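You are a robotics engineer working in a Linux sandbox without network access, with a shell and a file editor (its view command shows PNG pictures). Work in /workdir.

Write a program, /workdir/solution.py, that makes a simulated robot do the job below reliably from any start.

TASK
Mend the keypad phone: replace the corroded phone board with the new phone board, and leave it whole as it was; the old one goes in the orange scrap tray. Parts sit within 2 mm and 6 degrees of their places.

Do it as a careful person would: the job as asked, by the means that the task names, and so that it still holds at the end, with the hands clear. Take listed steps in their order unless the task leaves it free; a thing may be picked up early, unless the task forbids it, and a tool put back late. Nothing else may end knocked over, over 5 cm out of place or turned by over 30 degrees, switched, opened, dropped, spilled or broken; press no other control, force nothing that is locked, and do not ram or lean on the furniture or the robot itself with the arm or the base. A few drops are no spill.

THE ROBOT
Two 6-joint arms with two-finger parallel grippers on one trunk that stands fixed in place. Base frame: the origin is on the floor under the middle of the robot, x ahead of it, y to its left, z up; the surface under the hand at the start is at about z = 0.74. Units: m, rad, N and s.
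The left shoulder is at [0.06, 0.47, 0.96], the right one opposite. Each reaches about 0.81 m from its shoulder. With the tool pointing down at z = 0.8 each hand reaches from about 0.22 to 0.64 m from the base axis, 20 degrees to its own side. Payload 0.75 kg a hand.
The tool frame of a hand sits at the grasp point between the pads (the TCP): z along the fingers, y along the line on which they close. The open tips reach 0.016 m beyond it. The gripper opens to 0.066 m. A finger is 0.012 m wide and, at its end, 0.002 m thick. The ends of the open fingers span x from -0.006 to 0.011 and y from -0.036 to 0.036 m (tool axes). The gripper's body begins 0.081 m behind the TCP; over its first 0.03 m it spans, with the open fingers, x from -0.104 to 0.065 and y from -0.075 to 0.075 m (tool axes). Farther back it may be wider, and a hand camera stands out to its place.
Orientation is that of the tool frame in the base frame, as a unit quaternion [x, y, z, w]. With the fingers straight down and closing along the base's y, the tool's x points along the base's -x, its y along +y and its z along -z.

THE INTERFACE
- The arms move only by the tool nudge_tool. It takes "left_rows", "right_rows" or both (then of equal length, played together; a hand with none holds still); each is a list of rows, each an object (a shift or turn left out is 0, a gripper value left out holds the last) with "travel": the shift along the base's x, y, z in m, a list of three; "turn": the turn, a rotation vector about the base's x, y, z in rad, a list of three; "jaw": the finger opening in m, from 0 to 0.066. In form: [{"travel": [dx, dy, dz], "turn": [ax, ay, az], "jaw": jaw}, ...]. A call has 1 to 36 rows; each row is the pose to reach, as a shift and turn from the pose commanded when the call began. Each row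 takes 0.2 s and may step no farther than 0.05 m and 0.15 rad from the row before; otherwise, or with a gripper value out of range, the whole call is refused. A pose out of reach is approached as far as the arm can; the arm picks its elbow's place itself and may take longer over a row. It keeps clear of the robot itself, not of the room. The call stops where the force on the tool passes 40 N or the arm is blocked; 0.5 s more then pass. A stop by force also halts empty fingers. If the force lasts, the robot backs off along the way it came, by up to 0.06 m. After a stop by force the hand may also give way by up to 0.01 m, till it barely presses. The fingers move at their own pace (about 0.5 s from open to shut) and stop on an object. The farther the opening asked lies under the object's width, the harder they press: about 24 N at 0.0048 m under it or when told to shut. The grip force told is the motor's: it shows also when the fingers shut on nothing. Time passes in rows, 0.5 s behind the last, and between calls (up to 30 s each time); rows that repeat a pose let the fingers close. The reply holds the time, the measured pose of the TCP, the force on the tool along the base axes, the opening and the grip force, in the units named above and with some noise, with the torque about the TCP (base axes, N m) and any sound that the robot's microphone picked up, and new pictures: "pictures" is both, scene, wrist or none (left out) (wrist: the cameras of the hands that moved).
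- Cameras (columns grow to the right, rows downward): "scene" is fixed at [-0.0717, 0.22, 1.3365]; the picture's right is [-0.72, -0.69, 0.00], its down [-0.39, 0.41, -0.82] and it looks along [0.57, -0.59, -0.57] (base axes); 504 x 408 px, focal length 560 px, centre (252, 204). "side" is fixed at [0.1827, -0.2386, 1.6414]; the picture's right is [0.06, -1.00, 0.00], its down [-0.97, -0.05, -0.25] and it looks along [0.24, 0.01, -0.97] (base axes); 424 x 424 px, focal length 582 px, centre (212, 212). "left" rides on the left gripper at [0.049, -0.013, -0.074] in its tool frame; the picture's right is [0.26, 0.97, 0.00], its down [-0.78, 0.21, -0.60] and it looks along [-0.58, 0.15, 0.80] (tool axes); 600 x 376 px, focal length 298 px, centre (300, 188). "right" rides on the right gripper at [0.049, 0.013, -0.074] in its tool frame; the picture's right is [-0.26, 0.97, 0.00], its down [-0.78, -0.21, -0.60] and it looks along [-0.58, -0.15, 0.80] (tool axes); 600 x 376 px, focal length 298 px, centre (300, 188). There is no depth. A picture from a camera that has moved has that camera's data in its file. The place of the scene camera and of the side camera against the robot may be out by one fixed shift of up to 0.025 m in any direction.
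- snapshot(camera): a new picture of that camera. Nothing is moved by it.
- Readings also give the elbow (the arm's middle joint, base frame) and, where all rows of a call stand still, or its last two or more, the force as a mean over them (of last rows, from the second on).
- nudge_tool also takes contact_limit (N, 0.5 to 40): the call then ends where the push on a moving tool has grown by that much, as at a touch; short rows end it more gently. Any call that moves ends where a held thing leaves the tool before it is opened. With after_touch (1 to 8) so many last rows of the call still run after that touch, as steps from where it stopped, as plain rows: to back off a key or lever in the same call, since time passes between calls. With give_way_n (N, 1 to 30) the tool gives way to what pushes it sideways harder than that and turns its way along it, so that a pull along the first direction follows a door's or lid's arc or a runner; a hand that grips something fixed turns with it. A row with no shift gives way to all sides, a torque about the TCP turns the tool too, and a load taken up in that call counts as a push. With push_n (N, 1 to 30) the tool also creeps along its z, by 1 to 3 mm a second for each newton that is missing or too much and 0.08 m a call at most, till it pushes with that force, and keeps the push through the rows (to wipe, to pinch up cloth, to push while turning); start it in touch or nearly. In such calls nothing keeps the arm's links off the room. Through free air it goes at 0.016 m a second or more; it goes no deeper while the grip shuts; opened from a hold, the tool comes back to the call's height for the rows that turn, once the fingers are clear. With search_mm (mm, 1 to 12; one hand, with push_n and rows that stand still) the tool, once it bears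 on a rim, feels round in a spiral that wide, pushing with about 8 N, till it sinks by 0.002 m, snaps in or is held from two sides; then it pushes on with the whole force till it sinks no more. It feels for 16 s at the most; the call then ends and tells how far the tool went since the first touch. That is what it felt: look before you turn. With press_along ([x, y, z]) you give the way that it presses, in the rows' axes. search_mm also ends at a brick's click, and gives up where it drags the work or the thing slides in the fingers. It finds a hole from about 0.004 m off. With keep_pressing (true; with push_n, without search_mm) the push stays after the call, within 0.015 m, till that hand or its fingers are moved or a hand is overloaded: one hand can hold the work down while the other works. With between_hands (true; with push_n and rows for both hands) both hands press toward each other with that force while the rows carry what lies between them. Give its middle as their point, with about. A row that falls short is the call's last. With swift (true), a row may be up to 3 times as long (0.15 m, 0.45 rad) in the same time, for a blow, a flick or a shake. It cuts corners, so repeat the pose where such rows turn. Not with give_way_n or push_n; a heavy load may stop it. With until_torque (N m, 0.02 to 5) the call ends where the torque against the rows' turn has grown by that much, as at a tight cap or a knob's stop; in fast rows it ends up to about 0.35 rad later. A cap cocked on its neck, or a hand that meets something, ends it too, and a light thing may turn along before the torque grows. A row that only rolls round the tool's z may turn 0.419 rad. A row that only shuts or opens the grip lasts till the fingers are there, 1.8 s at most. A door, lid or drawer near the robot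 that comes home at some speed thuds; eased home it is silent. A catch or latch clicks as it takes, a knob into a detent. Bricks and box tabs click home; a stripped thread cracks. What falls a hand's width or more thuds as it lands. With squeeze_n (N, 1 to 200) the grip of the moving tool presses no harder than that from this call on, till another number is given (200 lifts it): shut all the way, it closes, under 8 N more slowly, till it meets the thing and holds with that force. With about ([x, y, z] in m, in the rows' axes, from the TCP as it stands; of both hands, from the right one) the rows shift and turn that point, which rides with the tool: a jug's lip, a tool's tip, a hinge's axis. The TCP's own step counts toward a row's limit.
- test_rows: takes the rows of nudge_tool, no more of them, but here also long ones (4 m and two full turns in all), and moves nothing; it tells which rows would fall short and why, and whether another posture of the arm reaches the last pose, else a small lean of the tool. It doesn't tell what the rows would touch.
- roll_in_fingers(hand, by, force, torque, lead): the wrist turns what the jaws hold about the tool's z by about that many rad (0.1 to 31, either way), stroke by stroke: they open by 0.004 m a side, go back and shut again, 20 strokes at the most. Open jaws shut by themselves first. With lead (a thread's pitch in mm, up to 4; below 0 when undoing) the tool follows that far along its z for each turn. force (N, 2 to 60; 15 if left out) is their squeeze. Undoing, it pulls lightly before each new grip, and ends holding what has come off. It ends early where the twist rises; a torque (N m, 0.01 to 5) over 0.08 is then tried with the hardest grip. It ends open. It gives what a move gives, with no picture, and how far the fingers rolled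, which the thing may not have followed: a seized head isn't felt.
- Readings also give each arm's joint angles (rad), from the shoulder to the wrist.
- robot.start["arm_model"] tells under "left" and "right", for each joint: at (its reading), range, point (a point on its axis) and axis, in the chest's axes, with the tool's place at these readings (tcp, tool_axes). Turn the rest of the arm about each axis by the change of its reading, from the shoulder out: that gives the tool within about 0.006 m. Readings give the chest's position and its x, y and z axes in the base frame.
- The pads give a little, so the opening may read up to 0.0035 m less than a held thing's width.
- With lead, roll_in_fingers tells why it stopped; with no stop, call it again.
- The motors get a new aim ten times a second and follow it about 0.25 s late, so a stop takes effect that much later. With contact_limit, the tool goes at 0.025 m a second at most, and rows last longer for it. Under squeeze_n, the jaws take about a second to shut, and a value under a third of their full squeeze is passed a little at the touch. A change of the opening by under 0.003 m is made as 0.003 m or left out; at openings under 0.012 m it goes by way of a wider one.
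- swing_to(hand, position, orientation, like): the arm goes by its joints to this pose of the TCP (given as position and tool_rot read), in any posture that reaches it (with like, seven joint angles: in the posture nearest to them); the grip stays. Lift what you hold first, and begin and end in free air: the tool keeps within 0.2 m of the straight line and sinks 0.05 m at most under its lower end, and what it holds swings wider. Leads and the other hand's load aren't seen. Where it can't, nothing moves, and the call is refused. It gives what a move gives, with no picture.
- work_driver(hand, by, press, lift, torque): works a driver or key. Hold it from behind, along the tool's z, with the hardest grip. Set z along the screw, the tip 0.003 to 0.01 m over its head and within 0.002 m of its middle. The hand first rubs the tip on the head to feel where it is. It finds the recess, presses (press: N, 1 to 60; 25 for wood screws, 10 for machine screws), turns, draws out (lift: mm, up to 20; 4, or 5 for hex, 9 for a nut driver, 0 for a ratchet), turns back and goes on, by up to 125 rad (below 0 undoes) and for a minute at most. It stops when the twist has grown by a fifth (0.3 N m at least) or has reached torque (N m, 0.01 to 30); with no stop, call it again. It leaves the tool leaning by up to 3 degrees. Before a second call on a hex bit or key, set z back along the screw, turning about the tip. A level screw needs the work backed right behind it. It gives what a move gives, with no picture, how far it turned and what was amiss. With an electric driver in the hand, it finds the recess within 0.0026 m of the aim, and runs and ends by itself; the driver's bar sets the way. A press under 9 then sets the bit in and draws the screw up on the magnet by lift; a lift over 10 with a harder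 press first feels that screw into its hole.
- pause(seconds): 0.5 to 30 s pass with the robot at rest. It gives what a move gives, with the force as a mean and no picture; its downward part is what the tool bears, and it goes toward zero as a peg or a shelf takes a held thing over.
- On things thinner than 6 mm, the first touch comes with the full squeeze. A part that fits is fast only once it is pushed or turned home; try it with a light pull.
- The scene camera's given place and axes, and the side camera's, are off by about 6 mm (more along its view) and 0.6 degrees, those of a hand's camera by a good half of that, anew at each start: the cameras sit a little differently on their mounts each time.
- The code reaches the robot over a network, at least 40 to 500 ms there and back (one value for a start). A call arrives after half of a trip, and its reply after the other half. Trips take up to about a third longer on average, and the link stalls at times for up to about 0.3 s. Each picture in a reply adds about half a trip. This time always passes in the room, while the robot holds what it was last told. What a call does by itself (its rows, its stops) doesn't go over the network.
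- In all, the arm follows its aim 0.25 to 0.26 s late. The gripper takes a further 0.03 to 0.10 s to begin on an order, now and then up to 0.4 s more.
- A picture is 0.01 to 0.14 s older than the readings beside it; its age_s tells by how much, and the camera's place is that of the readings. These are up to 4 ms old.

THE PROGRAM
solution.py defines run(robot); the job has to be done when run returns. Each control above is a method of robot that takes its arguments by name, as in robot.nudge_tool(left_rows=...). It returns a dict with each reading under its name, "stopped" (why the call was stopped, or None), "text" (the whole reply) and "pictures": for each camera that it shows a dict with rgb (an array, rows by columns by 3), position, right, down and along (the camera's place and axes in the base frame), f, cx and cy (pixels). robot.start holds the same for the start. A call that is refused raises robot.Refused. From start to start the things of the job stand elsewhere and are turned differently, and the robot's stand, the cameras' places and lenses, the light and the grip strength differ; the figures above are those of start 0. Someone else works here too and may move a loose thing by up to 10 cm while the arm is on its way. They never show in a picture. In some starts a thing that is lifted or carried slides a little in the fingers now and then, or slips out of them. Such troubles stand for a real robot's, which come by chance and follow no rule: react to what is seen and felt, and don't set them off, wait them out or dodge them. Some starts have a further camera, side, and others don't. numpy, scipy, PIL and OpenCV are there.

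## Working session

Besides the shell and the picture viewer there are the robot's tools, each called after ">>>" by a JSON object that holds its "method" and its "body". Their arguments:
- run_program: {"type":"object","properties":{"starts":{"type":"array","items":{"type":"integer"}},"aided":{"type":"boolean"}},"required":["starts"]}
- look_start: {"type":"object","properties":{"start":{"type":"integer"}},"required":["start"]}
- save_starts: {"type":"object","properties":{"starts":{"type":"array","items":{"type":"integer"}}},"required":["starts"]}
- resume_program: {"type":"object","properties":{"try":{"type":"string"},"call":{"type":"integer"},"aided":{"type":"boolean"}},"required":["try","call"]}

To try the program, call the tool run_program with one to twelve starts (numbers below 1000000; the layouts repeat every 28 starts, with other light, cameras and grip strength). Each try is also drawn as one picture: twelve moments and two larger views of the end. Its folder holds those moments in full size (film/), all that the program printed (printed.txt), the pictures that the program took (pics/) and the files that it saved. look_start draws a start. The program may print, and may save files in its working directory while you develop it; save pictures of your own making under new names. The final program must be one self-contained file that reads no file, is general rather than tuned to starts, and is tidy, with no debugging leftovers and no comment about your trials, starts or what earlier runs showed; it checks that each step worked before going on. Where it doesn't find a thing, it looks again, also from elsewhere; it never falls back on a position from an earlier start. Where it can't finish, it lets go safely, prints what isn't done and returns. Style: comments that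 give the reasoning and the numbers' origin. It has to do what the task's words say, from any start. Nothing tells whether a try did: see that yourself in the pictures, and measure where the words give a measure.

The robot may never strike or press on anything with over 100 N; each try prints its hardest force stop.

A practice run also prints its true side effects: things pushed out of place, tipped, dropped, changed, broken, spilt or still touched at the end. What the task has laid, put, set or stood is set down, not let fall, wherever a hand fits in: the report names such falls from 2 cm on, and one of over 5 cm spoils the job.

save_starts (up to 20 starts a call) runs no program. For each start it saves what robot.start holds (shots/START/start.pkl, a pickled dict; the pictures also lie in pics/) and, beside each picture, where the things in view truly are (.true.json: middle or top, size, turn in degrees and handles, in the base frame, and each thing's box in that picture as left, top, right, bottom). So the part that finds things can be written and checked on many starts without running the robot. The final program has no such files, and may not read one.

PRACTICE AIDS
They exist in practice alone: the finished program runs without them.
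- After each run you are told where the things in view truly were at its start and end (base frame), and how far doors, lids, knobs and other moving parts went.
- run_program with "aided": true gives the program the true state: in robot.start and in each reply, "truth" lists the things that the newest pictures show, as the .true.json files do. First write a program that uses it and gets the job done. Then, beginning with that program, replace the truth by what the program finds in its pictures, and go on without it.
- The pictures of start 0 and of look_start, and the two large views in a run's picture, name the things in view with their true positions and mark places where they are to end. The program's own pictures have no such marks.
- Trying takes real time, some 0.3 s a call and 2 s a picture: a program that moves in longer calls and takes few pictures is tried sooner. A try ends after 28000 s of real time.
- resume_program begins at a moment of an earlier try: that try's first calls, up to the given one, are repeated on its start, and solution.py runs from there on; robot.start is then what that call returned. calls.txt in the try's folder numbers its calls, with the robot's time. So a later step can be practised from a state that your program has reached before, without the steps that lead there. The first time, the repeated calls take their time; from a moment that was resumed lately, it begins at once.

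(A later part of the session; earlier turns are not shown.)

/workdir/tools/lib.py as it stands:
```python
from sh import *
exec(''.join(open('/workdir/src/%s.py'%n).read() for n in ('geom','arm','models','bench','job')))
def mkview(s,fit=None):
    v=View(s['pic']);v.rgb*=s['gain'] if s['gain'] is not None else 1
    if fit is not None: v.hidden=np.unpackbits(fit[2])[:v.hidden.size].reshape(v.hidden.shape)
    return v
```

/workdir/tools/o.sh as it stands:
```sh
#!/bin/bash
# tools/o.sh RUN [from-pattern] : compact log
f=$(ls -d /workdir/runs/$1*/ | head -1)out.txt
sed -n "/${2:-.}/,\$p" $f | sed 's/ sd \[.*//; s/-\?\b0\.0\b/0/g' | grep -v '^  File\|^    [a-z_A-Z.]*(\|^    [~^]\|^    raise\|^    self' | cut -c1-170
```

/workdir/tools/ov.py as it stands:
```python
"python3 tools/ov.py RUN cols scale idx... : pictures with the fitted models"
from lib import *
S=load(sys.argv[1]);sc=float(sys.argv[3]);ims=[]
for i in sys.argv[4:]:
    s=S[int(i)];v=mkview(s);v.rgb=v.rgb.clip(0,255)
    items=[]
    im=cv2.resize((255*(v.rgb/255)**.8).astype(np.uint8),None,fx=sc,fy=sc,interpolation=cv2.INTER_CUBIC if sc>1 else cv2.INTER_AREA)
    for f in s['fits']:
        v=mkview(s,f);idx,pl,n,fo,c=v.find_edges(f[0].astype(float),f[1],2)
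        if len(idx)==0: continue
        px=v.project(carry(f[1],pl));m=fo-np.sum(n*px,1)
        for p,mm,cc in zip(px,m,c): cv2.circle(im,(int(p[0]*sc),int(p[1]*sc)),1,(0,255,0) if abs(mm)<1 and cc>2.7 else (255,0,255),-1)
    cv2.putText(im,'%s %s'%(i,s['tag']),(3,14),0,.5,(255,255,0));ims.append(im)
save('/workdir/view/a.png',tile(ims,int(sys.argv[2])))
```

```bash
cd /workdir && cat src/models.py; cat dev_run.py dev_y.py plan.sh tools/r.sh
```

```text
# ---------------------------------------------------------------- the things
# All measures are in mm and come from fitting each model to a dozen wrist
# pictures from different sides. The parts are drawn where they sit in the
# phone: x from the middle of the back shell toward the earpiece, z from the table.

# The wrist camera in the hand frame; its true place is measured at each start.
HAND_CAM = pose((-0.04516, 0.01296, 0.0906), (2.0492, 1.5777, 0.5222))
# The corners of the underside of the gripper's body, from the robot's description.
BODY = np.array([(x, y, 97) for x in (-62, 108) for y in (-75, 75)]) * MM


def finger_edges(opening):
    """The end and the two slanting outlines of each finger, in the hand frame."""
    edges = []
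    for side in (1, -1):
        y = side * opening / MM / 2
        far, up_far = np.array([4.75, y, 0]), np.array([3.43, side * 0.91, 10])
        near, up_near = np.array([-5.07, y + side * 2.07, 0]), np.array([-2.1, side * 4.1, 10])
        edges += [slanted((-3.75, y, 0), (3.75, y, 0), (0, -side, -1), DARK, 10),
                  slanted(far + 0.1 * up_far, far + 2 * up_far, (1, 0, -0.3), DARK, 20),
                  slanted(near + 0.1 * up_near, near + 2 * up_near, (-1, 0, -0.3), DARK, 20)]
    return np.vstack(edges)


def finger_corners(opening, side):
    """Points whose hull covers one finger in the wrist picture."""
    y = opening / MM / 2
    corners = [(-4.75, y, 0), (4.75, y, 0), (-5.07, y + 2.1, 0), (4.75, y + 2.1, 0),
               (-16.6, y + 24.6, 55), (23.6, y + 5, 55), (-16.6, y + 3, 55),
               (23.6, y + 60, 55), (-16.6, y + 60, 62)]
    return np.array(corners) * (MM, side * MM, MM)


def finger_points(opening):
    """Points all around the lowest 36 mm of both fingers, whose backs slope by 0.41."""
    return np.array([(x * (6 + 0.3 * z), side * (opening / MM / 2 + back * (2.1 + 0.41 * z)), z) for z in range(0, 37, 3)
                     for x in (-1, 0, 1) for back in (0, 1) for side in (1, -1)]) * MM


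COVER_WINDOWS = [(7.41, 40.7, 16.25), (-51.32, -10.32, 18.43)]  # from x, to x, half width


def cover_edges():
    edges = [box(-59.46, 59.46, -25.82, 25.82, 45.75, RED, ONLY_FAR, corner=9)]
    for x0, x1, y in COVER_WINDOWS:
        edges.append(box(x0, x1, -y, y, 46.6, RED, ONLY_FAR, corner=1.5, hole=True))
    return np.vstack(edges)


def keypad_edges():
    """Call keys, ring key, key block, mat, the twelve keys and the two pin holes."""
    top = 46.6
    edges = [box(4.2, 6.25, 7.85, 13.85, top, GREEN, step=0.8, corner=0.5),
             box(4.2, 6.25, -13.85, -7.85, top, RED, step=0.8, corner=0.5),
             box(3.07, 13.1, -4.68, 4.68, top, LIGHT, corner=2.7, step=1),
             box(-23.1, 15.4, -17.25, 17.25, 46.1, DARK, 5.1, corner=3),
             box(-25.8, 25.8, -21.46, 21.46, 41.0, EITHER, ONLY_FAR, corner=4, step=2.5)]
    for x in -1.37 - 5.72 * np.arange(4):
        for y in (-10.64, 0, 10.64):
            edges.append(box(x - 2.43, x + 2.43, y - 4.71, y + 4.71, top, LIGHT, corner=1.5, step=3))
    edges += [ring(22.5, y, 1.86, 41.0, EITHER) for y in (-18, 18)]
    return moved(np.vstack(edges), at_mm(-27))


def screen_edges():
    """White frame, black glass, and the orange strip that tells which end is which."""
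    edges = [box(-21, 21, -19, 19, 44.4, LIGHT, ONLY_FAR, corner=1.5),
             box(-15.8, 19.33, -17.3, 17.3, 44.4, DARK, corner=1),
             box(-20.76, -16.6, -11.85, 11.85, 44.4, ORANGE, step=1, sides="NRL")]
    return moved(np.vstack(edges), at_mm(21.8))


def earpiece_edges():
    """Only the dark grille counts: the frame mirrors what is around it."""
    return moved(box(-2.26, 2.26, -5.8, 5.8, 44.6, BLACK, corner=0.38, step=0.6), at_mm(49.9))


def board_edges(clean):
    """Outline, pin holes, the guides of the screen and, if clean, the key contacts."""
    top, metal = 39.0, tuple(-c for c in PURPLE)
    outline = box(-54.15, 55.8, -21.5, 21.5, top, PURPLE, 2, corner=5, step=2, sides="NRL")
    edges = [line((55.8, y), (55.8, y + 9), top, PURPLE, 2) for y in (-17, 8)]
    for x in (4.8, 40.2):
        outline = outline[abs(outline[:, 0] / MM - x) > 4.5]
        edges += [line((x - 2.5 * side, 19.45 * side), (x + 2.5 * side, 19.45 * side), top, metal)
                  for side in (1, -1)]
    edges += [box(x, x + 2.2, -10.9, 10.9, 41, metal, 2, sides="NF") for x in (-1.65, 43.35)]
    edges += [ring(-4.5, y, 1.83, top, PURPLE, count=8, hole=True) for y in (-18, 18)]
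    if clean:
        contacts = [(-49.05 + 7.65 * k, y) for k in range(4) for y in (-12.4, 0, 12.4)]
        contacts += [(x, y) for x in (-18.75, -12.3) for y in (-14.45, 14.45)] + [(-15.55, 0)]
        edges += [ring(x, y, 3.02, top, GOLD, count=8) for x, y in contacts]
    return np.vstack([outline, *edges])


def shell_edges():
    """The back shell with its three gold contacts, and the holder's jaws and plate."""
    edges = [box(-59, 59, -25.57, 25.57, 33.04, DARK, ONLY_FAR, corner=10, step=2, sides="RL"),
             box(-69.83, -60, -14.9, 14.9, 31.68, DARK, ONLY_FAR, corner=1, sides="NRL"),
             box(60, 69.83, -14.9, 14.9, 31.68, DARK, ONLY_FAR, corner=1, sides="FRL"),
             box(-83.25, 83.25, -47.29, 47.29, 11.74, EITHER, ONLY_FAR, corner=8, step=2, sides="RL")]
    for y in (-43, 33):
        edges.append(box(-83.25, 83.25, y, y + 10, 11.74, EITHER, ONLY_FAR, 0, 1, sides="NF"))
    for y in (2.96, 7.44, 11.92):
        edges.append(box(-16.03, -11.89, y - 1.05, y + 1.05, 37.38, (0.5, 0.5, 0), 0, 0.5, 1))
    for quadrant in range(4):
        angle = (np.linspace(15, 75, 4) + 90 * quadrant) * DEG
        out = np.c_[np.cos(angle), np.sin(angle)]
        edges.append(edge_rows(np.sign(out) * (51.35, 17.83) + 7.73 * out, out, 32.87, DARK, ONLY_FAR))
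    return np.vstack(edges)


def rest_edges(colour, half):
    """A strip of 30 wide with two rails whose tops are lighter than their sides."""
    edges = [box(1.15 - half, half - 1.15, -14.62, 14.62, 6.5, colour, 6.5, corner=4, step=step, sides=sides)
             for sides, step in (("RL", 5), ("NF", 1))]
    for y in (-11.84, 7.11):
        edges.append(box(3 - half, half - 3, y, y + 4.73, 12, LIGHT, corner=1, step=5, sides="RL"))
    return np.vstack(edges)


def tray_edges():
    return box(-75, 75, -37.5, 37.5, 21.5, ORANGE, 18.2, corner=9, step=1.5)


def block(x0, x1, y, z0, z1):
    return np.array([(x, side * y, z) for x in (x0, x1) for side in (1, -1) for z in (z0, z1)]) * MM


def outside(corners, points):
    """How far the nearest of some points lies outside a block; below 0 if it is inside."""
    return np.maximum(corners.min(0) - points, points - corners.max(0)).max(-1).min()


def patch(x0, x1, y, z):
    """A grid of points on a level face, for sampling its colour."""
    return np.array([(x, w, z) for x in np.linspace(x0, x1, 20) for w in np.linspace(-y, y, 10)]) * MM


def colourless(rgb):
    """The green and the blue rest have the grey one's shape, but over twice this chroma."""
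    return np.median(np.ptp(rgb, axis=1) / rgb.max(1).clip(1)) < 0.25


def orange(rgb):
    """Even with a board in it, over a third of the tray's floor shows."""
    return np.mean((rgb[:, 2] < 0.6 * rgb[:, 0]) & (rgb[:, 1] > 1.15 * rgb[:, 2])) > 0.25


def corroded(rgb):
    """Corrosion is pale green and brown; a sound board is purple, with more blue than green."""
    return np.mean(rgb[:, 1] > rgb[:, 2] + 3) > 0.15


def framed(rgb):
    """Half of the points lie on the earpiece's frame, which is 2 to 6 times as light as its grille."""
    dark, light = np.percentile(rgb.mean(1), (25, 62))
    return light > 1.75 * dark and colourless(rgb[rgb.mean(1) >= light])


def plain(rgb):
    """The backs of the parts are of one light grey."""
    low, high = np.percentile(rgb.mean(1), (5, 95))
    return colourless(rgb) and low > max(0.65 * high, 60)


class Thing:
    """Something to be seen. Its own frame lies at origin in the frame it is drawn in.

    tint: points and a test of their colours, for things that share their shape.
    """

    def __init__(self, name, edges, extent, origin=(0, 0, 0), tint=None):
        self.name = name
        self.seat = at_mm(*origin)
        self.edges = moved(edges, inv(self.seat))
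        self.corners = carry(inv(self.seat), block(*extent))
        self.solids = [self.corners]
        self.bottom, self.top = self.corners[:, 2].min(), self.corners[:, 2].max()
        self.small = bool(np.ptp(self.corners, axis=0).max() < 20 * MM)
        self.tint = tint and (carry(inv(self.seat), tint[0]), tint[1])
        self.pose = None
        self.least_share = 0.66  # right fits agree in 0.8 to 1 of their points, wrong ones in under 0.6
        self.bloom = 0.001
        self.load = {}  # the parts that lie on it, lowest first, and where


BY_BARS = (26.45, 0, 2.5, 90, 47)


class Part(Thing):
    """A part of the phone. Its own frame lies at grip, where the finger ends take it.

    holds: the usual grip, then others for where a fall has left no room for it. Each is
    a shift along x, y and z (mm), the jaws' turn (degrees) and the width that they meet (mm).
    squeeze: how hard the jaws hold (N).
    guides: how far above its seat the part meets its pins, tabs or rim (mm).
    proud: how high its highest corner may read over its seat (mm). Seated parts
    read up to 1 mm, the cover 1.9; caught on a guide they read 0.6 more at least.
    slack: how much lower the finger ends may reach before they land on something (mm).
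    facing: the hand's turn against the part. With half a turn, the 0.104 m of
    the gripper's body point to the robot, clear of the leaflet behind the work.
    """

    def __init__(self, name, edges, extent, grip, holds, squeeze, guides=0, proud=0, slack=0, facing=0, tint=None):
        super().__init__(name, edges, extent, grip, tint)
        self.guides, self.proud, self.slack = np.array([guides, proud, slack]) * MM
        self.holds, self.squeeze, self.facing = holds, squeeze, facing
        self.windows = []
        self.tumbled = []  # the same part as it looks when it lies on another face
        self.forget_holds()

    def use_hold(self, number):
        self.hold_number = number
        *shift, turn, width = self.holds[number]
        self.hold, self.width = at_mm(*shift, turn * DEG), width * MM
        self.by_bars = self.holds[number] is BY_BARS
        self.opening = self.width + (6 if number else 9) * MM

    def forget_holds(self):
        """The part lies anew, so no hold has failed yet."""
        self.failed_holds = []
        self.use_hold(0)


def blank(name, length, width, height, bevel=0.0):
    """A part that lies with a blank face up. Each side of the face gets 20 points, so all four have to show."""
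    x, y = length / 2 - bevel, width / 2 - bevel
    edges = [box(-x, x, -y, y, height, EITHER, corner=0.2 * min(x, y), step=(2 * half - 0.4 * min(x, y)) / 20, sides=sides)
             for half, sides in ((y, "NF"), (x, "RL"))]
    holds = [(0, 0, 0, 0, width)] + [(0, side * (width / 2 - 8), 0, 90, length) for side in (0, 1, -1)]
    part = Part(name, np.vstack(edges), (-length / 2, length / 2, width / 2, 0, height), (0, 0, 2.8), holds, 10,
                tint=(patch(-0.7 * x, 0.7 * x, 0.7 * y, height), plain))
    part.least_share = 0.8
    return part


def make_parts():
    """The old board, the new board, the screen, the earpiece, the keypad and the cover."""
    # A board can also be taken by the two bars that guide the screen, and the cover by the bridge between its windows.
    boards = [Part(name, board_edges(clean), (-54.3, 55.7, 21.5, 36, 41), grip=(-4.5, 0, 36.5),
                   holds=[(0, 0, 0, 0, 43), BY_BARS, (-38, 0, 0, 0, 43), (48, 0, 0, 0, 43)],
                   squeeze=24, guides=4.5, proud=1.7, slack=2,
                   facing=math.pi, tint=(patch(6, 38, 14, 39), lambda rgb, clean=clean: corroded(rgb) != clean))
              for name, clean in (("old board", False), ("new board", True))]
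    screen = Part("screen", screen_edges(), (0.8, 42.8, 19, 39, 44.4), grip=(21.8, 0, 40.6),
                  holds=[(0, 0, 0, 0, 38)] + [(0, y, 0, 90, 42) for y in (0, 11, -11)],
                  squeeze=15, guides=1.5, proud=1.2, slack=2.1, facing=math.pi, tint=(patch(2, 4.3, 10, 44.4), orange))
    screen.least_share = 0.6  # the lamp's glare on the glass hides up to a quarter of the points
    screen.tumbled = [blank("overturned screen", 42, 38, 5.4)]
    frame = box(46.9, 52.9, -6.6, 6.6, 44.6, LIGHT, corner=0, step=0.19)[:, PLACE]
    earpiece = Part("earpiece", earpiece_edges(), (45.9, 53.9, 8, 39, 44.6), grip=(50.7, 0, 41.8),
                    holds=[(0, 0, 0, 0, 16)] + [(-0.8, y, 0, 90, 8) for y in (0, 6, -6)], squeeze=10, guides=2, proud=1.2, slack=1.6,
                    facing=math.pi, tint=(np.r_[frame, patch(48.5, 51.3, 5, 44.6)], framed))
    earpiece.least_share = 0.88  # three sides of the grille make 0.875 of its points, and many dark stripes have those
    earpiece.bloom = 0.5  # its frame shines more or less, and eats into the grille
    earpiece.tumbled = [blank("overturned earpiece", 8, 16, 5.6), blank("tipped earpiece", 5.6, 16, 8, 0.4),
                        blank("standing earpiece", 5.6, 8, 16, 0.4)]
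    keypad = Part("keypad", keypad_edges(), (-52.8, -1.2, 21.5, 39, 46.6), grip=(-29, 0, 42.9),
                  holds=[(0, 0, 0, 0, 34.8)] + [(-1.85, y, 0, 90, 38.5) for y in (0, 9, -9)],
                  squeeze=15, guides=3, proud=1.4, slack=1.6)
    keypad.tumbled = [blank("overturned keypad", 51.6, 43, 7.6)]
    cover = Part("front cover", cover_edges(), (-59.5, 59.5, 25.9, 34.2, 46.6), grip=(0, 0, 39.5),
                 holds=[(0, 0, 0, 0, 51.8), (-1.45, 0, 4, 90, 17.7), (-38, 0, 0, 0, 51.8), (38, 0, 0, 0, 51.8)],
                 squeeze=24, guides=3, proud=2.3, slack=4)
    cover.windows = [carry(inv(cover.seat), block(*window, 44.6, 46.6)) for window in COVER_WINDOWS]
    return *boards, screen, earpiece, keypad, cover


# ======== dev wrapper
import pickle,sys,traceback,os,time
np.set_printoptions(suppress=True,linewidth=200,precision=2)
OUT=open('out.txt','w')
def say(*a): print(*a,file=OUT,flush=True)
def s6(T):
    s=six(T) if np.ndim(T)==2 else T
    return '[%s|%s]'%(' '.join('%.1f'%v for v in s[:3]*1e3),' '.join('%.1f'%v for v in s[3:]/DEG))
class Rec:
    def __init__(s,robot): s.r=robot;s.start=robot.start;s.Refused=robot.Refused;s.log=[];s.n0=0;s.pic=None
    def __getattr__(s,n):
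        def f(*a,**k):
            drop=n=='nudge_tool' and J and J.held and K-1 in DROPS and 'right_rows' in k and np.linalg.norm(k['right_rows'][-1]['travel'][:2])>0.05
            if drop:
                d=DROPS.pop(K-1);rows=k['right_rows'];end=np.array(rows[-1]['travel']);d=d*MM if d>1 else d*np.linalg.norm(end);u=min(d/np.linalg.norm(end),1);m=max(1,round(u*(len(rows)-2)))
                tu=np.array(rows[-1]['turn']);new=[dict(travel=(end*u*(j+1)/m).tolist(),turn=(tu*u*(j+1)/m).tolist()) for j in range(m)]
                new+=[dict(travel=(end*f).tolist(),turn=(tu*f).tolist(),jaw=min(J.held.width+8*MM,OPEN)) for f in np.minimum(u+np.array([1,2,2,2])*0.025/np.linalg.norm(end),1)]
                say('DROP',J.held.name,d);k['right_rows']=new;r=s.r.nudge_tool(**k);s.log.append((n,k,{}))
                k=dict(right_rows=[dict(jaw=0.0)]*3,pictures='none')
            r=getattr(s.r,n)(*a,**k)
            if drop: r['stopped']='dropped for practice'
            s.log.append((n,k,{a:b for a,b in r.items() if a!='pictures'}))
            if r.get('pictures'): s.pic=r['pictures']
            if r.get('heard') or r.get('stopped'): say('   !!',s.n0+len(s.log),r.get('heard'),r.get('stopped'))
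            return r
        return f
SHOTS=[];J=None
def N(): return J.robot.n0+len(J.robot.log)
def chain():
    f=sys._getframe(2);o=[]
    while f:
        n=f.f_code.co_name
        if n in('bring','run'):break
        if n=='<lambda>' or n=='<genexpr>': f=f.f_back;continue
        if not n.startswith('w_'):o.append(n)
        f=f.f_back
    return '<'.join(o[:3])
def wrap(cls,name):
    def deco(g):
        orig=getattr(cls,name)
        def w_(s,*a,**k): return g(orig,s,*a,**k)
        setattr(cls,name,w_)
    return deco
_V=View.__init__
def w_init(s,p):
    _V(s,p)
    if J is not None: SHOTS.append(dict(tag=chain(),pic=dict(p,rgb=np.array(p['rgb'])),hand=J.arm.hand(),read=J.arm.read(),w=J.arm.width(),hand_cam=J.hand_cam,call=N(),fits=[],gain=J.gain))
View.__init__=w_init
FITS=[]
@wrap(Eyes,'accepts')
def w_acc(o,s,th,f,sp):
    r=o(s,th,f,sp);FITS.append((f,r));return r
@wrap(Eyes,'match')
def w_match(o,s,th,edges,guess,*a,**k):
    FITS.clear();t=time.process_time();r=o(s,th,edges,guess,*a,**k)
    f=r or max((f for f,_ in FITS),key=lambda f:f.hits*f.share);T=s.camera()@f.pose
    SHOTS[-1]['fits'].append((edges.astype(np.float32),f.pose,np.packbits(s.view.hidden)));SHOTS[-1]['gain']=s.gain
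    say('  #%d c%d %s %s %d %.2f'%(len(SHOTS)-1,N(),chain(),th.name,f.hits,f.share),'' if r else 'BAD','d',s6(inv(guess)@T),'hand',s6(np.r_[carry(inv(T),s.arm.hand()[:3,3]),turn_of(inv(T)@s.arm.hand()@at_mm(yaw=math.pi*(s.arm.hand()[0,0]*T[0,0]<0)))]),'sd [','%.1fs'%(time.process_time()-t))
    return r
@wrap(Eyes,'measure_mount')
def w_mm(o,s):
    f=o(s);say('  mount',f.hits,s6(HAND_CAM@f.pose));return f
@wrap(Arm,'settle')
def w_settle(o,s,goal,*a,**k):
    n=N();e=gap(goal,s.hand());r=o(s,goal,*a,**k);say('    settle %d calls'%(N()-n),s6(e),'->',s6(gap(goal,s.hand())),'b %.1f'%s.bearing());return r
@wrap(Arm,'move')
def w_move(o,s,goal,*a,**k):
    e=gap(s.hand(),goal);r=o(s,goal,*a,**k);say('    move c%d'%N(),chain(),s6(e),'err',s6(gap(goal,s.hand())),'b %.1f w %.1f'%(s.bearing(),s.width()*1e3));return r
@wrap(Arm,'sink')
def w_sink(o,s,d):
    h=s.hand();r=o(s,d);say('    sink c%d %.1f'%(N(),d*1e3),s6(gap(h,s.hand())),'b %.1f'%s.bearing());return r
@wrap(Arm,'jaws')
def w_jaws(o,s,*a,**k):
    h=s.hand();r=o(s,*a,**k);say('    jaws c%d'%N(),s6(gap(h,s.hand())),'w %.1f g %.1f b %.1f'%(s.width()*1e3,s.reply['right_grasp_force'],s.bearing()));return r
@wrap(Arm,'press')
def w_press(o,s,d):
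    h=s.hand();r=o(s,d);say('    press c%d'%N(),s6(gap(h,s.hand())),'b %.1f'%s.bearing());return r
@wrap(Arm,'deepen')
def w_deepen(o,s,d):
    h=s.hand();r=o(s,d);say('    deepen c%d'%N(),s6(gap(h,s.hand())),'b %.1f'%s.bearing());return r
@wrap(Arm,'slide')
def w_rub(o,s,d):
    h=s.hand();r=o(s,d);say('    slide c%d'%N(),d[:2]*1e3,s6(gap(h,s.hand())),'b %.1f'%s.bearing());return r
@wrap(Arm,'correct')
def w_corr(o,s,t):
    o(s,t)
    if t[2]: say('  YAW %.2f'%(t[2]/DEG))
@wrap(Job,'see_seat')
def w_off(o,s,part):
    r=o(s,part)
    if s.held: say('  OFF c%d'%N(),part.name,s6(inv(s.phone.pose@s.home(part))@part.pose),'b %.1f'%s.arm.bearing())
@wrap(Job,'feel_under')
def w_feel(o,s,part):
    z=part.pose[2,3];o(s,part);say('  FELT %.1f'%((part.pose[2,3]-z)*1e3),part.name)
@wrap(Job,'seated')
def w_seated(o,s,part):
    r=o(s,part);off=inv(s.phone.pose@s.home(part))@part.pose
    say('  SEATED',r,'held' if s.held else 'free','%.2f'%(1e3*np.max(carry(off,part.corners)[:,2]-part.corners[:,2])),part.name,s6(off));return r
CL=[]
@wrap(Job,'clearance')
def w_cl(o,s,p,w):
    r=o(s,p,w)
    if len(p)==156: CL.append(r)
    return r
@wrap(Job,'choose_hold')
def w_ch(o,s,form):
    CL.clear();o(s,form);say('  HOLD',form.name,form.hold_number,form.failed_holds,'/'.join('%.1f'%(c*1e3) for c in CL),s6(inv(s.phone.pose)@form.pose))
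_print=print
def print(*a,**k):
    if 'file' not in k: say('PRINT c%d'%N(),*a)
    _print(*[str(x)[:90] for x in a],**k)
def checkpoint(k):
    st={a:(b.pose,{p.name:v for p,v in b.load.items()}) if isinstance(b,Thing) else [p.name for p in b] if isinstance(b,list) else b for a,b in vars(J).items() if a not in('robot','arm','view','held','on_board','stray','overview')}
    pickle.dump(dict(k=k,n=N(),st=st,aim=J.arm.aim,var=J.arm.aim_variance,lean=J.arm.lean.as_rotvec(),model=J.robot.start['arm_model'],q=J.arm.joints(),clock=J.arm.reply['clock']),open('cp%d.pkl'%k,'wb'))
    say('CHECKPOINT',k,'call',N())
def restore(robot):
    import glob
    q=np.array(robot.start['right_joint angles'])[JOINTS];best=None
    for f in sorted(glob.glob('/workdir/runs/*/cp*.pkl')):
        c=pickle.load(open(f,'rb'));d=abs(c['q']-q).max()+abs(c['clock']-robot.start['clock'])*1e-5
        if best is None or d<=best[0]: best=d,c,f
    say('restore',best[2],best[0]);return best[1]
_run=run;K=0;CP=None
@wrap(Job,'__init__')
def w_jinit(o,s,robot):
    global J
    o(s,robot);J=s
@wrap(Job,'prepare')
def w_prepare(o,s):
    c=CP
    if not c: return o(s)
    names={t.name:t for t in vars(J).values() if isinstance(t,Thing)}
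    for a,b in c['st'].items():
        t=getattr(J,a,None)
        if isinstance(t,Thing): t.pose=b[0];t.load={names[n]:v for n,v in b[1].items()}
        else: setattr(J,a,[names[n] for n in b] if isinstance(b,list) else b)
    J.arm.aim=c['aim'];J.arm.aim_variance=c['var'];J.arm.lean=Rotation.from_rotvec(c['lean'])
class Halt(Exception): pass
@wrap(Job,'bring')
def w_bring(o,s,action,part):
    global K
    if not J.held: J.arm.relax();checkpoint(K)
    if K>=STOP: J.withdraw();raise Halt()
    say('STEP',K,part.name);K+=1
    return o(s,action,part)
def run(robot):
    global K,CP
    rec=Rec(robot);t0=time.time()
    if robot.start['clock']>1:
        CP=restore(robot);robot.start['arm_model']=CP['model'];rec.n0=CP['n'];K=CP['k']
    try: _run(rec)
    except Halt: pass
    except Exception as e:
        say(traceback.format_exc());print('CRASH',repr(e)[:200])
    finally:
        print('calls',N(),'pics',len(SHOTS),'%ds'%(time.time()-t0))
        pickle.dump(SHOTS,open('shots.pkl','wb'));pickle.dump(rec.log,open('log.pkl','wb'))
STOP=99
RNG=np.random.default_rng(os.getpid()+int(time.time()))
DROPS={}   # step -> distance (mm) into the first long carry at which the jaws are opened, to practise recovery
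# full job; DROPS keyed by (action, part) with a number of repeats; FORCE = hold number to force for boards
@wrap(Job,'bring')
def w_bring2(o,s,action,part):
    key=action.__name__+' '+part.name
    if PLAN.get(key,0)>0:
        PLAN[key]-=1;DROPS[K]=RNG.uniform(*SPAN)
    if SHORT and action==s.fit and part is s.screen: s.withdraw();raise Halt()
    return o(s,action,part)
@wrap(Job,'choose_hold')
def w_ch2(o,s,form):
    o(s,form)
    if FORCE and 'board' in form.name and not form.failed_holds: form.use_hold(FORCE)
SHORT=True;FORCE=0;SPAN=(.15,.9)
#!/bin/bash
# ./plan.sh "python line" : full job with dev_y.py (PLAN={'remove old board':1,...}; SHORT stops after the new board)
cd /workdir; ./build.sh; cat dev_y.py >> solution.py; echo "$1" >> solution.py; python3 -m py_compile solution.py
#!/bin/bash
# tools/r.sh RUN : what happened after the first trouble
tools/o.sh $1 "${2:-PRINT}" | grep "#\|jaws\|PRINT\|FELT\|DROP\|STEP\|HOLD" | grep -v "seek.*BAD" | sed 's/measure<//; s/ d \[[^]]*\]//' | cut -c1-${3:-105}
```

```bash
cd /workdir && tools/r.sh 048_start4 "DROP earpiece" 130 | head -70; grep -n "!!" runs/048_start4/out.txt
```

```text
DROP earpiece 0.021779579108776915
PRINT c292 a move was dropped for practice
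PRINT c293 the earpiece has slipped out of the fingers
    jaws c294 [-0.1 -0.1 0.1|0 0 0] w 4.0 g 0.1 b -0.4
  #58 c305 seek_by_change<seek<visit tipped earpiece 80 1.00  hand [6.4 7.1 40.7|0.1 -0.3 3.8]
  #58 c305 seek_by_change<seek<visit standing earpiece 65 0.81  hand [10.1 1.9 58.2|0.1 -0.4 2.2]
  HOLD tipped earpiece 1 [] -1.4/-1.4/-1.4/-1.4 [46.2 -2.4 40.0|0.2 0 -3.8]
  #59 c310 spot<visit tipped earpiece 80 1.00  hand [-0.5 -2.0 27.6|0.2 -0.1 87.8]
  #60 c312 sight<grip tipped earpiece 80 1.00  hand [-0.5 1.3 41.9|-0.2 0.1 90.8]
  #61 c314 sight<grip tipped earpiece 80 1.00  hand [0.4 2.4 8.6|0 -0.5 88.9]
  #62 c329 sight<feel_under tipped earpiece 76 1.00  hand [1.6 1.5 4.1|0 0.1 89.9]
  FELT 2.9 tipped earpiece
  #63 c337 sight<close_on tipped earpiece 68 0.85  hand [-0.4 0.2 0|-0.1 0 89.2]
    jaws c338 [0.4 0.5 0|0.2 -0.1 0.2] w 4.4 g 9.7 b -0.3
    jaws c351 [-0.2 -0.2 0|-0.1 0.1 0.1] w 11.4 g 0.2 b 0.7
  #64 c356 sight<grip tipped earpiece 70 0.88  hand [29.6 -2.0 37.5|-47.8 4.2 -171.4]
  #65 c358 sight<grip tipped earpiece 72 0.90  hand [9.7 -1.9 30.8|49.3 0.2 172.2]
PRINT c359 a move was stopped in row 2 (right hand): the force on the tool passed its limit at 49 N (
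    jaws c361 [0 0 0|0 0 0] w 21.8 g 0.2 b 2.3
  #67 c373 seek_by_change<seek<visit tipped earpiece 80 1.00  hand [-3.0 24.1 76.9|0.1 0.2 -89.9]
  #67 c373 seek_by_change<seek<visit tipped earpiece 80 1.00  hand [-3.0 23.6 75.7|0.1 0.2 -90.0]
  #67 c373 seek_by_change<seek<visit tipped earpiece 72 0.90  hand [5.7 -21.4 71.7|0 -0.2 -83.4]
  HOLD tipped earpiece 0 [] 13.5/19.8/19.8/19.8 [-148.9 -63.2 1.6|0.2 0.1 -90.1]
  #68 c378 spot<visit tipped earpiece 78 0.97  hand [-1.1 -0.4 69.7|0.4 0.2 -178.9]
  #69 c381 sight<grip tipped earpiece 65 0.81  hand [25.9 -4.7 31.1|-47.8 4.2 -172.2]
  #70 c383 sight<grip tipped earpiece 61 0.76 BAD hand [9.2 -1.9 12.6|-0.6 32.4 0.4]
PRINT c383 the tipped earpiece is not seen under the fingers
    jaws c385 [0 0 0|0 0 0] w 24.2 g 0 b 0
  #72 c397 seek_by_change<seek<visit earpiece 44 0.92  hand [8.7 8.1 35.9|0.1 -0.5 -0.1]
  HOLD earpiece 2 [] 1.7/1.8/1.8/1.7 [46.8 0.5 46.2|0.2 -0.1 0.1]
  #73 c402 spot<visit earpiece 43 0.90  hand [4.6 20.4 30.4|0.1 0 83.1]
  #74 c404 sight<grip earpiece 45 0.94  hand [-15.0 -13.6 41.7|0.1 -0.5 -84.6]
  #75 c406 sight<grip earpiece 44 0.92  hand [1.2 11.8 9.6|0.5 0.5 -87.9]
  #76 c420 sight<feel_under earpiece 44 0.92  hand [-1.6 1.4 1.7|0 1.3 92.4]
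  FELT 8.0 earpiece
  #77 c435 sight<close_on earpiece 43 0.90  hand [-0.4 5.4 -0.5|-0.1 -0.3 88.0]
    jaws c436 [-1.2 -0.2 0.6|-0.1 0.2 0.2] w 0 g 0.1 b -0.6
PRINT c436 the fingers did not close on the earpiece
    jaws c438 [0 0.4 0.1|0.2 0 0.1] w 4.2 g 0.1 b -0.5
  #79 c450 seek_by_change<seek<visit tipped earpiece 80 1.00  hand [-1.7 25.0 77.6|0.1 0 -89.5]
  #79 c450 seek_by_change<seek<visit tipped earpiece 80 1.00  hand [-1.8 24.4 76.2|0.1 0 -89.6]
  #79 c450 seek_by_change<seek<visit tipped earpiece 80 1.00  hand [-2.0 23.3 73.5|0.1 0 -89.8]
  HOLD tipped earpiece 0 [] 13.8/20.3/20.3/20.3 [-149.4 -62.9 1.3|0.2 0.1 -90.3]
  #80 c455 spot<visit tipped earpiece 78 0.97  hand [-2.1 0.1 73.4|0 0.1 0.3]
  #81 c459 sight<grip tipped earpiece 66 0.82  hand [28.9 -5.6 34.0|3.1 31.2 0]
  #82 c461 sight<grip tipped earpiece 68 0.85  hand [7.5 -1.3 53.9|-0.9 32.6 0.7]
PRINT c462 a move was stopped in row 2 (right hand): the force on the tool passed its limit at 55 N (
    jaws c464 [-0.1 0 0.1|0 0 0] w 23.1 g 0 b -0.6
  #84 c477 seek_by_change<seek<visit tipped earpiece 80 1.00  hand [-2.8 24.5 76.5|0 0.3 -90.0]
  #84 c477 seek_by_change<seek<visit tipped earpiece 80 1.00  hand [-2.8 24.0 75.2|0.3 0 89.9]
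  #84 c477 seek_by_change<seek<visit tipped earpiece 71 0.89  hand [5.8 -21.0 69.6|0 -0.3 -83.1]
  HOLD tipped earpiece 0 [] 13.6/21.2/21.2/21.2 [-150.4 -63.2 2.1|0.2 0.1 -90.0]
  #85 c482 spot<visit tipped earpiece 79 0.99  hand [-2.0 0.1 72.1|0 -0.1 1.1]
  #86 c485 sight<grip tipped earpiece 72 0.90  hand [27.4 -4.0 31.1|-48.3 4.8 -172.7]
  #87 c487 sight<grip tipped earpiece 68 0.85  hand [7.9 -0.7 31.4|-0.7 32.7 0.5]
PRINT c488 a move was stopped in row 2 (right hand): the force on the tool passed its limit at 51 N (
    jaws c490 [-0.2 -0.1 0.1|0 0 0] w 20.9 g 0.1 b -1.0
  #90 c504 seek_by_change<seek<visit tipped earpiece 80 1.00  hand [4.3 -25.2 77.3|0.5 -0.6 -89.2]
  #90 c504 seek_by_change<seek<visit tipped earpiece 80 1.00  hand [-4.3 24.6 75.9|-0.5 0.6 -89.3]
  #90 c504 seek_by_change<seek<visit standing earpiece 71 0.89  hand [4.1 -22.4 88.7|0.5 -0.6 -89.5]
  HOLD tipped earpiece 0 [] 13.5/22.3/22.3/22.3 [-151.6 -63.1 1.1|0.1 -0.2 89.4]
  #91 c509 spot<visit tipped earpiece 80 1.00  hand [0.7 -0.2 70.9|-0.2 -0.1 0.6]
  #92 c516 sight<grip tipped earpiece 65 0.81  hand [-28.4 4.5 43.0|47.8 -4.6 -172.5]
PRINT c517 a move was stopped in row 6 (right hand): the force on the tool changed by as much as was 
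    jaws c519 [-0.1 0 0.1|0 0 0] w 24.2 g 0.1 b 2.1
  #94 c533 seek_by_change<seek<visit tipped earpiece 80 1.00  hand [2.3 -23.1 77.3|0.2 -0.1 -89.9]
  #94 c533 seek_by_change<seek<visit tipped earpiece 80 1.00  hand [2.4 -22.6 76.1|0.2 -0.1 -90.0]
  #94 c533 seek_by_change<seek<visit tipped earpiece 70 0.88  hand [5.1 -20.0 70.8|0.2 -0.1 -83.0]
  #94 c533 seek_by_change<seek<visit standing earpiece 75 0.94  hand [2.1 -19.8 87.1|-0.1 -0.2 89.7]
  HOLD tipped earpiece 0 [] 13.6/22.2/22.2/22.2 [-151.3 -63.1 2.3|0.1 -0.2 89.7]
31:   !! 20 pop None
71:   !! 70 None dropped for practice
278:   !! 292 None dropped for practice
340:   !! 359 None stopped in row 2 (right hand): the force on the tool passed its limit at 49 N (the reading
435:   !! 462 None stopped in row 2 (right hand): the force on the tool passed its limit at 55 N (the reading
467:   !! 488 None stopped in row 2 (right hand): the force on the tool passed its limit at 51 N (the reading
512:   !! 517 None stopped in row 6 (right hand): the force on the tool changed by as much as was asked; the 
```

```bash
cd /workdir && sed -n 322,345p runs/048_start4/out.txt | cut -c1-190; cd tools && python3 ov.py 048_start4 3 0.66 64 65 69 70 81 82
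```

```text
    jaws c338 [0.4 0.5 -0.0|0.2 -0.1 0.2] w 4.4 g 9.7 b -0.3
    move c339 pick<locate<remove [0.0 0.0 4.0|0.0 0.0 0.0] err [-0.2 -0.2 -1.0|0.0 0.0 0.0] b -1.6 w 4.4
    move c340 pick<locate<remove [0.2 0.2 5.0|0.0 0.0 0.0] err [-0.5 -0.4 -2.8|-0.2 0.2 -0.0] b -1.4 w 4.4
    move c341 travel<set_down<lay_open [0.0 0.0 6.6|0.0 0.0 0.0] err [-0.4 -0.1 -2.0|0.0 0.0 0.0] b -1.3 w 4.4
    move c342 travel<set_down<lay_open [-86.0 0.0 10.0|0.0 0.0 0.0] err [1.0 2.6 0.2|0.3 -0.1 0.2] b -0.3 w 4.4
    move c345 travel<set_down<lay_open [-104.3 -65.7 -7.8|-0.6 -0.3 -3.7] err [0.7 2.3 -1.2|0.2 0.2 0.2] b -0.4 w 4.4
    move c346 set_down<lay_open<locate [3.6 0.6 -43.5|-0.2 -0.2 -0.2] err [1.4 -0.9 0.8|0.1 -0.1 -0.3] b -0.5 w 4.4
    settle 1 calls [3.4 0.4 5.8|0.1 -0.1 -0.3] -> [0.9 0.2 1.1|-0.3 0.4 -0.2] b 0.7
    sink c348 3.0 [-1.2 -0.6 -1.4|-0.1 0.3 0.0] b 1.2
    deepen c349 [-0.7 -0.5 -1.5|-0.1 0.0 -0.0] b 3.1
    jaws c351 [-0.2 -0.2 0.0|-0.1 0.1 0.1] w 11.4 g 0.2 b 0.7
    move c352 let_go<set_down<lay_open [0.0 0.0 13.2|0.0 0.0 0.0] err [-0.4 -0.2 -1.1|0.0 0.1 0.0] b -1.3 w 11.4
    move c353 travel<turn_over<locate [0.0 0.0 32.6|0.0 0.0 0.0] err [-1.9 -0.8 -0.3|-0.2 0.5 0.1] b -2.2 w 11.4
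    move c354 travel<turn_over<locate [2.0 1.2 0.3|-1.2 -1.5 -89.6] err [0.8 1.3 0.5|3.0 -1.0 0.4] b 0.1 w 11.4
    move c355 grip<turn_over<locate [-0.4 -21.8 -9.3|29.0 0.9 -0.6] err [1.4 1.1 1.4|-0.8 -3.1 0.3] b 1.4 w 25.3
  #64 c356 measure<sight<grip tipped earpiece 70 0.88  d [-9.9 3.8 -0.4|-0.0 -0.0 -0.9] hand [29.6 -2.0 37.5|-47.8 4.2 -171.4] sd [ 0.1s
    move c357 grip<turn_over<locate [2.1 23.4 -25.8|0.9 3.1 -1.2] err [-4.1 -1.3 -2.0|-0.1 0.4 0.4] b -0.6 w 25.3
  #65 c358 measure<sight<grip tipped earpiece 72 0.90  d [-2.4 -2.3 -20.9|-0.0 -0.0 1.1] hand [9.7 -1.9 30.8|49.3 0.2 172.2] sd [ 0.1s
   !! 359 None stopped in row 2 (right hand): the force on the tool passed its limit at 49 N (the reading
PRINT c359 a move was stopped in row 2 (right hand): the force on the tool passed its limit at 49 N (
    jaws c361 [0.0 0.0 0.0|0.0 0.0 0.0] w 21.8 g 0.2 b 2.3
    move c362 travel<recover [0.0 0.0 62.7|0.0 0.0 0.0] err [-0.6 -0.2 -2.0|-0.2 0.2 0.4] b -1.8 w 22.0
    move c363 travel<recover [0.6 0.2 2.0|-31.9 -0.4 -0.5] err [3.0 -2.3 1.5|0.7 1.7 -1.9] b -0.5 w 22.0
    move c364 travel<overlook<seek_by_change [0.0 0.0 118.5|0.0 0.0 0.0] err [-1.1 -0.7 -3.0|-0.4 0.7 -0.3] b -1.5 w 22.0
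```

View /workdir/view/a.png

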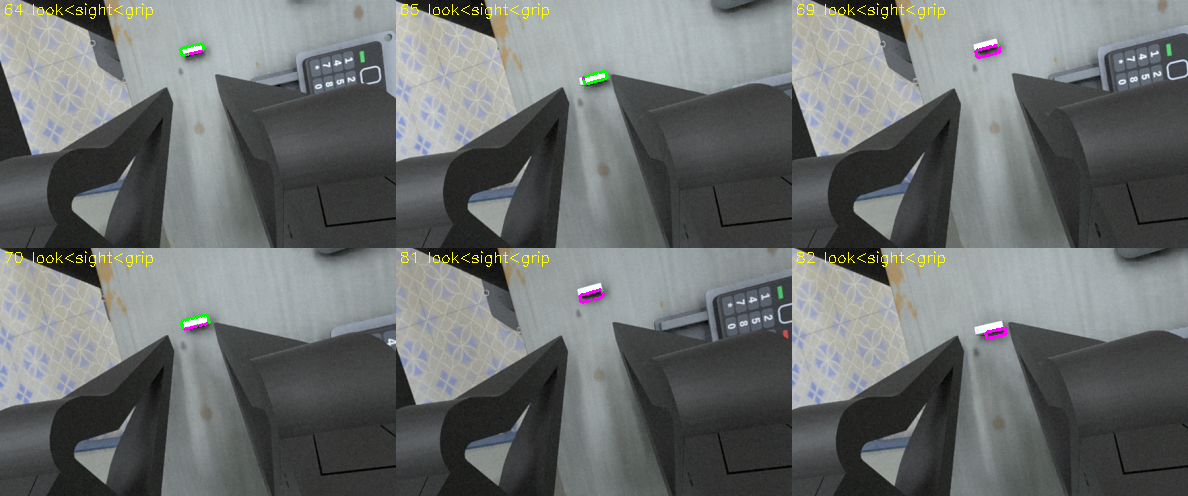

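```bash
cd /workdir && cat tools/off.py; cat tools/ear_test.py | head -40; grep -l "sight<grip \(tipped\|overturned\|standing\) earpiece" runs/*/out.txt; grep -h "sight<grip \(tipped\|overturned\|standing\) earpiece" runs/0[34]*/out.txt | sed 's/measure<//; s/sd \[.*//' | cut -c1-150 | head -70
```

```text
"offline Eyes on a stored shot"
from lib import *
class Off(Eyes):
    def __init__(s,shot):
        s.s=shot;s.hand_cam=shot['hand_cam'];s.view=v=mkview(shot);s.held=None;s.stray=None
        for side in (1,-1): v.hidden|=v.outline(carry(inv(s.hand_cam),finger_corners(shot['w'],side)))
        s.all=[]
    def camera(s): return s.s['hand']@s.hand_cam
    def accepts(s,th,f,sp):
        r=Eyes.accepts(s,th,f,sp);s.all.append((th,f,r));return r
def table_of(run):
    import glob,pickle
    f=sorted(glob.glob('/workdir/runs/%s*/cp*.pkl'%run))
    return pickle.load(open(f[0],'rb'))['st']['table'] if f else 0.74
def draw(e,fits,sc=1.5):
    v=e.view;im=cv2.resize((255*(v.rgb.clip(0,255)/255)**.8).astype(np.uint8),None,fx=sc,fy=sc,interpolation=cv2.INTER_CUBIC)
    for th,f,r in fits:
        for p in v.project(carry(f.pose,th.edges[:,PLACE])): cv2.circle(im,(int(p[0]*sc),int(p[1]*sc)),1,(0,255,0) if r else (255,0,255),-1)
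    return im
from lib import *
import pickle
D=pickle.load(open('/workdir/view/ear.pkl','rb'));E=make_parts()[3].edges
def mk(d):
    v=View(dict(rgb=d['rgb'],f=d['f'],cx=d['c'][0],cy=d['c'][1]));v.hidden=d['hid'];return v
doubt=np.r_[2*MM,2*MM,.05*MM,.1*DEG,.1*DEG,2*DEG]
def old(v,g): return v.fit(E,g,doubt,reaches=(6,4,3,2,2))
def best(fs): return max(fs,key=lambda f:f.hits*f.share)
def sl(v,g): return float(np.clip(0.5*MM*v.f/np.linalg.norm(g[:3,3]),1,1.6))
def a(v,g): return v.fit(E,g,doubt,reaches=(6,4,3,2,2),slack=sl(v,g))
def b(v,g): return best([v.fit(E,g,doubt,reaches=r,slack=sl(v,g)) for r in ((6,4,3,2,2),(3,2,2))])
def c(v,g):
    f=a(v,g)
    return best([f]+[v.fit(E,pose(f.pose[:3,3]+g[:3,0]*dx*MM,turn_of(g)),doubt,reaches=(3,2,2),slack=sl(v,g)) for dx in (-0.7,0,0.7)])
def d_(v,g):
    px=np.linalg.norm(g[:3,3])/v.f
    return best([a(v,g)]+[v.fit(E,s,doubt,reaches=(3,2,2),slack=sl(v,g)) for s in v.search(E,g,3*MM,5*DEG,1.5*px,2)])
if __name__=='__main__':
  for fn in (old,a,b,c,d_):
    rng=np.random.default_rng(1);sh=[];sp=[];bad=set()
    for d in D:
        v=mk(d);fs=[]
        for k in range(2):
            g=d['pose']@at_mm(*rng.uniform(-1.2,1.2,2),0,rng.uniform(-3,3)*DEG);fs.append(fn(v,g))
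        sh+=[f.share for f in fs];sp.append(abs(six(inv(fs[0].pose)@fs[1].pose))[[0,1,5]]/(MM,MM,DEG))
        if min(f.share for f in fs)<.85: bad.add((d['run'][1:3]+'_'+d['run'][9:],d['i']))
    sh=np.array(sh);print(fn.__name__,'<.85',(sh<.85).sum(),'<.92',(sh<.92).sum(),'of',len(sh),'spread 99/max',np.percentile(sp,99,axis=0).round(2),np.max(sp,0).round(2),sorted(bad)[:14] if len(bad)<20 else len(bad))
runs/037_start21/out.txt
runs/038_start21/out.txt
runs/048_start4/out.txt
  #30 c180 sight<grip overturned earpiece 69 0.86  d [-2.1 -1.6 5.1|0.0 -0.0 -4.6] hand [3.2 2.2 3.5|0.0 -0.4 5.3] 
  #49 c284 sight<grip overturned earpiece 60 0.75 BAD d [2.3 -0.3 -5.4|0.0 -0.0 -0.5] hand [-0.9 -1.2 14.3|-0.3 0.2 0.3] 
  #9 c150 sight<grip standing earpiece 79 0.99  d [-2.1 -1.8 9.0|0.0 -0.0 5.3] hand [2.0 5.0 8.1|-0.2 -0.2 -95.3] 
  #27 c307 sight<grip standing earpiece 78 0.97  d [-1.1 -0.1 3.0|0.0 -0.0 3.4] hand [-7.5 6.0 16.7|-0.6 -33.0 -2.8] 
  #60 c312 sight<grip tipped earpiece 80 1.00  d [0.0 0.6 -1.8|0.0 0.0 -0.4] hand [-0.5 1.3 41.9|-0.2 0.1 90.8] 
  #61 c314 sight<grip tipped earpiece 80 1.00  d [0.1 -1.3 2.2|0.0 0.0 0.8] hand [0.4 2.4 8.6|0.0 -0.5 88.9] 
  #64 c356 sight<grip tipped earpiece 70 0.88  d [-9.9 3.8 -0.4|-0.0 -0.0 -0.9] hand [29.6 -2.0 37.5|-47.8 4.2 -171.4] 
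  #65 c358 sight<grip tipped earpiece 72 0.90  d [-2.4 -2.3 -20.9|-0.0 -0.0 1.1] hand [9.7 -1.9 30.8|49.3 0.2 172.2] 
  #69 c381 sight<grip tipped earpiece 65 0.81  d [-4.8 4.3 5.2|-0.0 -0.0 0.1] hand [25.9 -4.7 31.1|-47.8 4.2 -172.2] 
  #70 c383 sight<grip tipped earpiece 61 0.76 BAD d [-3.6 -1.9 -1.4|-0.0 0.0 -0.2] hand [9.2 -1.9 12.6|-0.6 32.4 0.4] 
  #81 c459 sight<grip tipped earpiece 66 0.82  d [-8.2 4.7 1.1|-0.0 0.0 1.1] hand [28.9 -5.6 34.0|3.1 31.2 -0.0] 
  #82 c461 sight<grip tipped earpiece 68 0.85  d [-3.9 -3.4 -41.9|0.0 -0.0 -0.9] hand [7.5 -1.3 53.9|-0.9 32.6 0.7] 
  #86 c485 sight<grip tipped earpiece 72 0.90  d [-6.6 4.4 5.6|0.0 -0.0 0.6] hand [27.4 -4.0 31.1|-48.3 4.8 -172.7] 
  #87 c487 sight<grip tipped earpiece 68 0.85  d [-2.6 -3.8 -20.4|0.0 -0.0 -0.8] hand [7.9 -0.7 31.4|-0.7 32.7 0.5] 
  #92 c516 sight<grip tipped earpiece 65 0.81  d [7.5 -4.1 -6.4|0.0 0.0 0.6] hand [-28.4 4.5 43.0|47.8 -4.6 -172.5] 
  #96 c544 sight<grip tipped earpiece 72 0.90  d [6.9 -3.3 -3.7|0.0 0.0 -1.2] hand [-27.2 3.0 38.5|47.9 -3.3 -171.4] 
  #97 c546 sight<grip tipped earpiece 65 0.81  d [3.7 1.9 -5.9|0.0 0.0 0.9] hand [-10.5 0.5 17.0|-0.0 -32.5 -0.8] 
```

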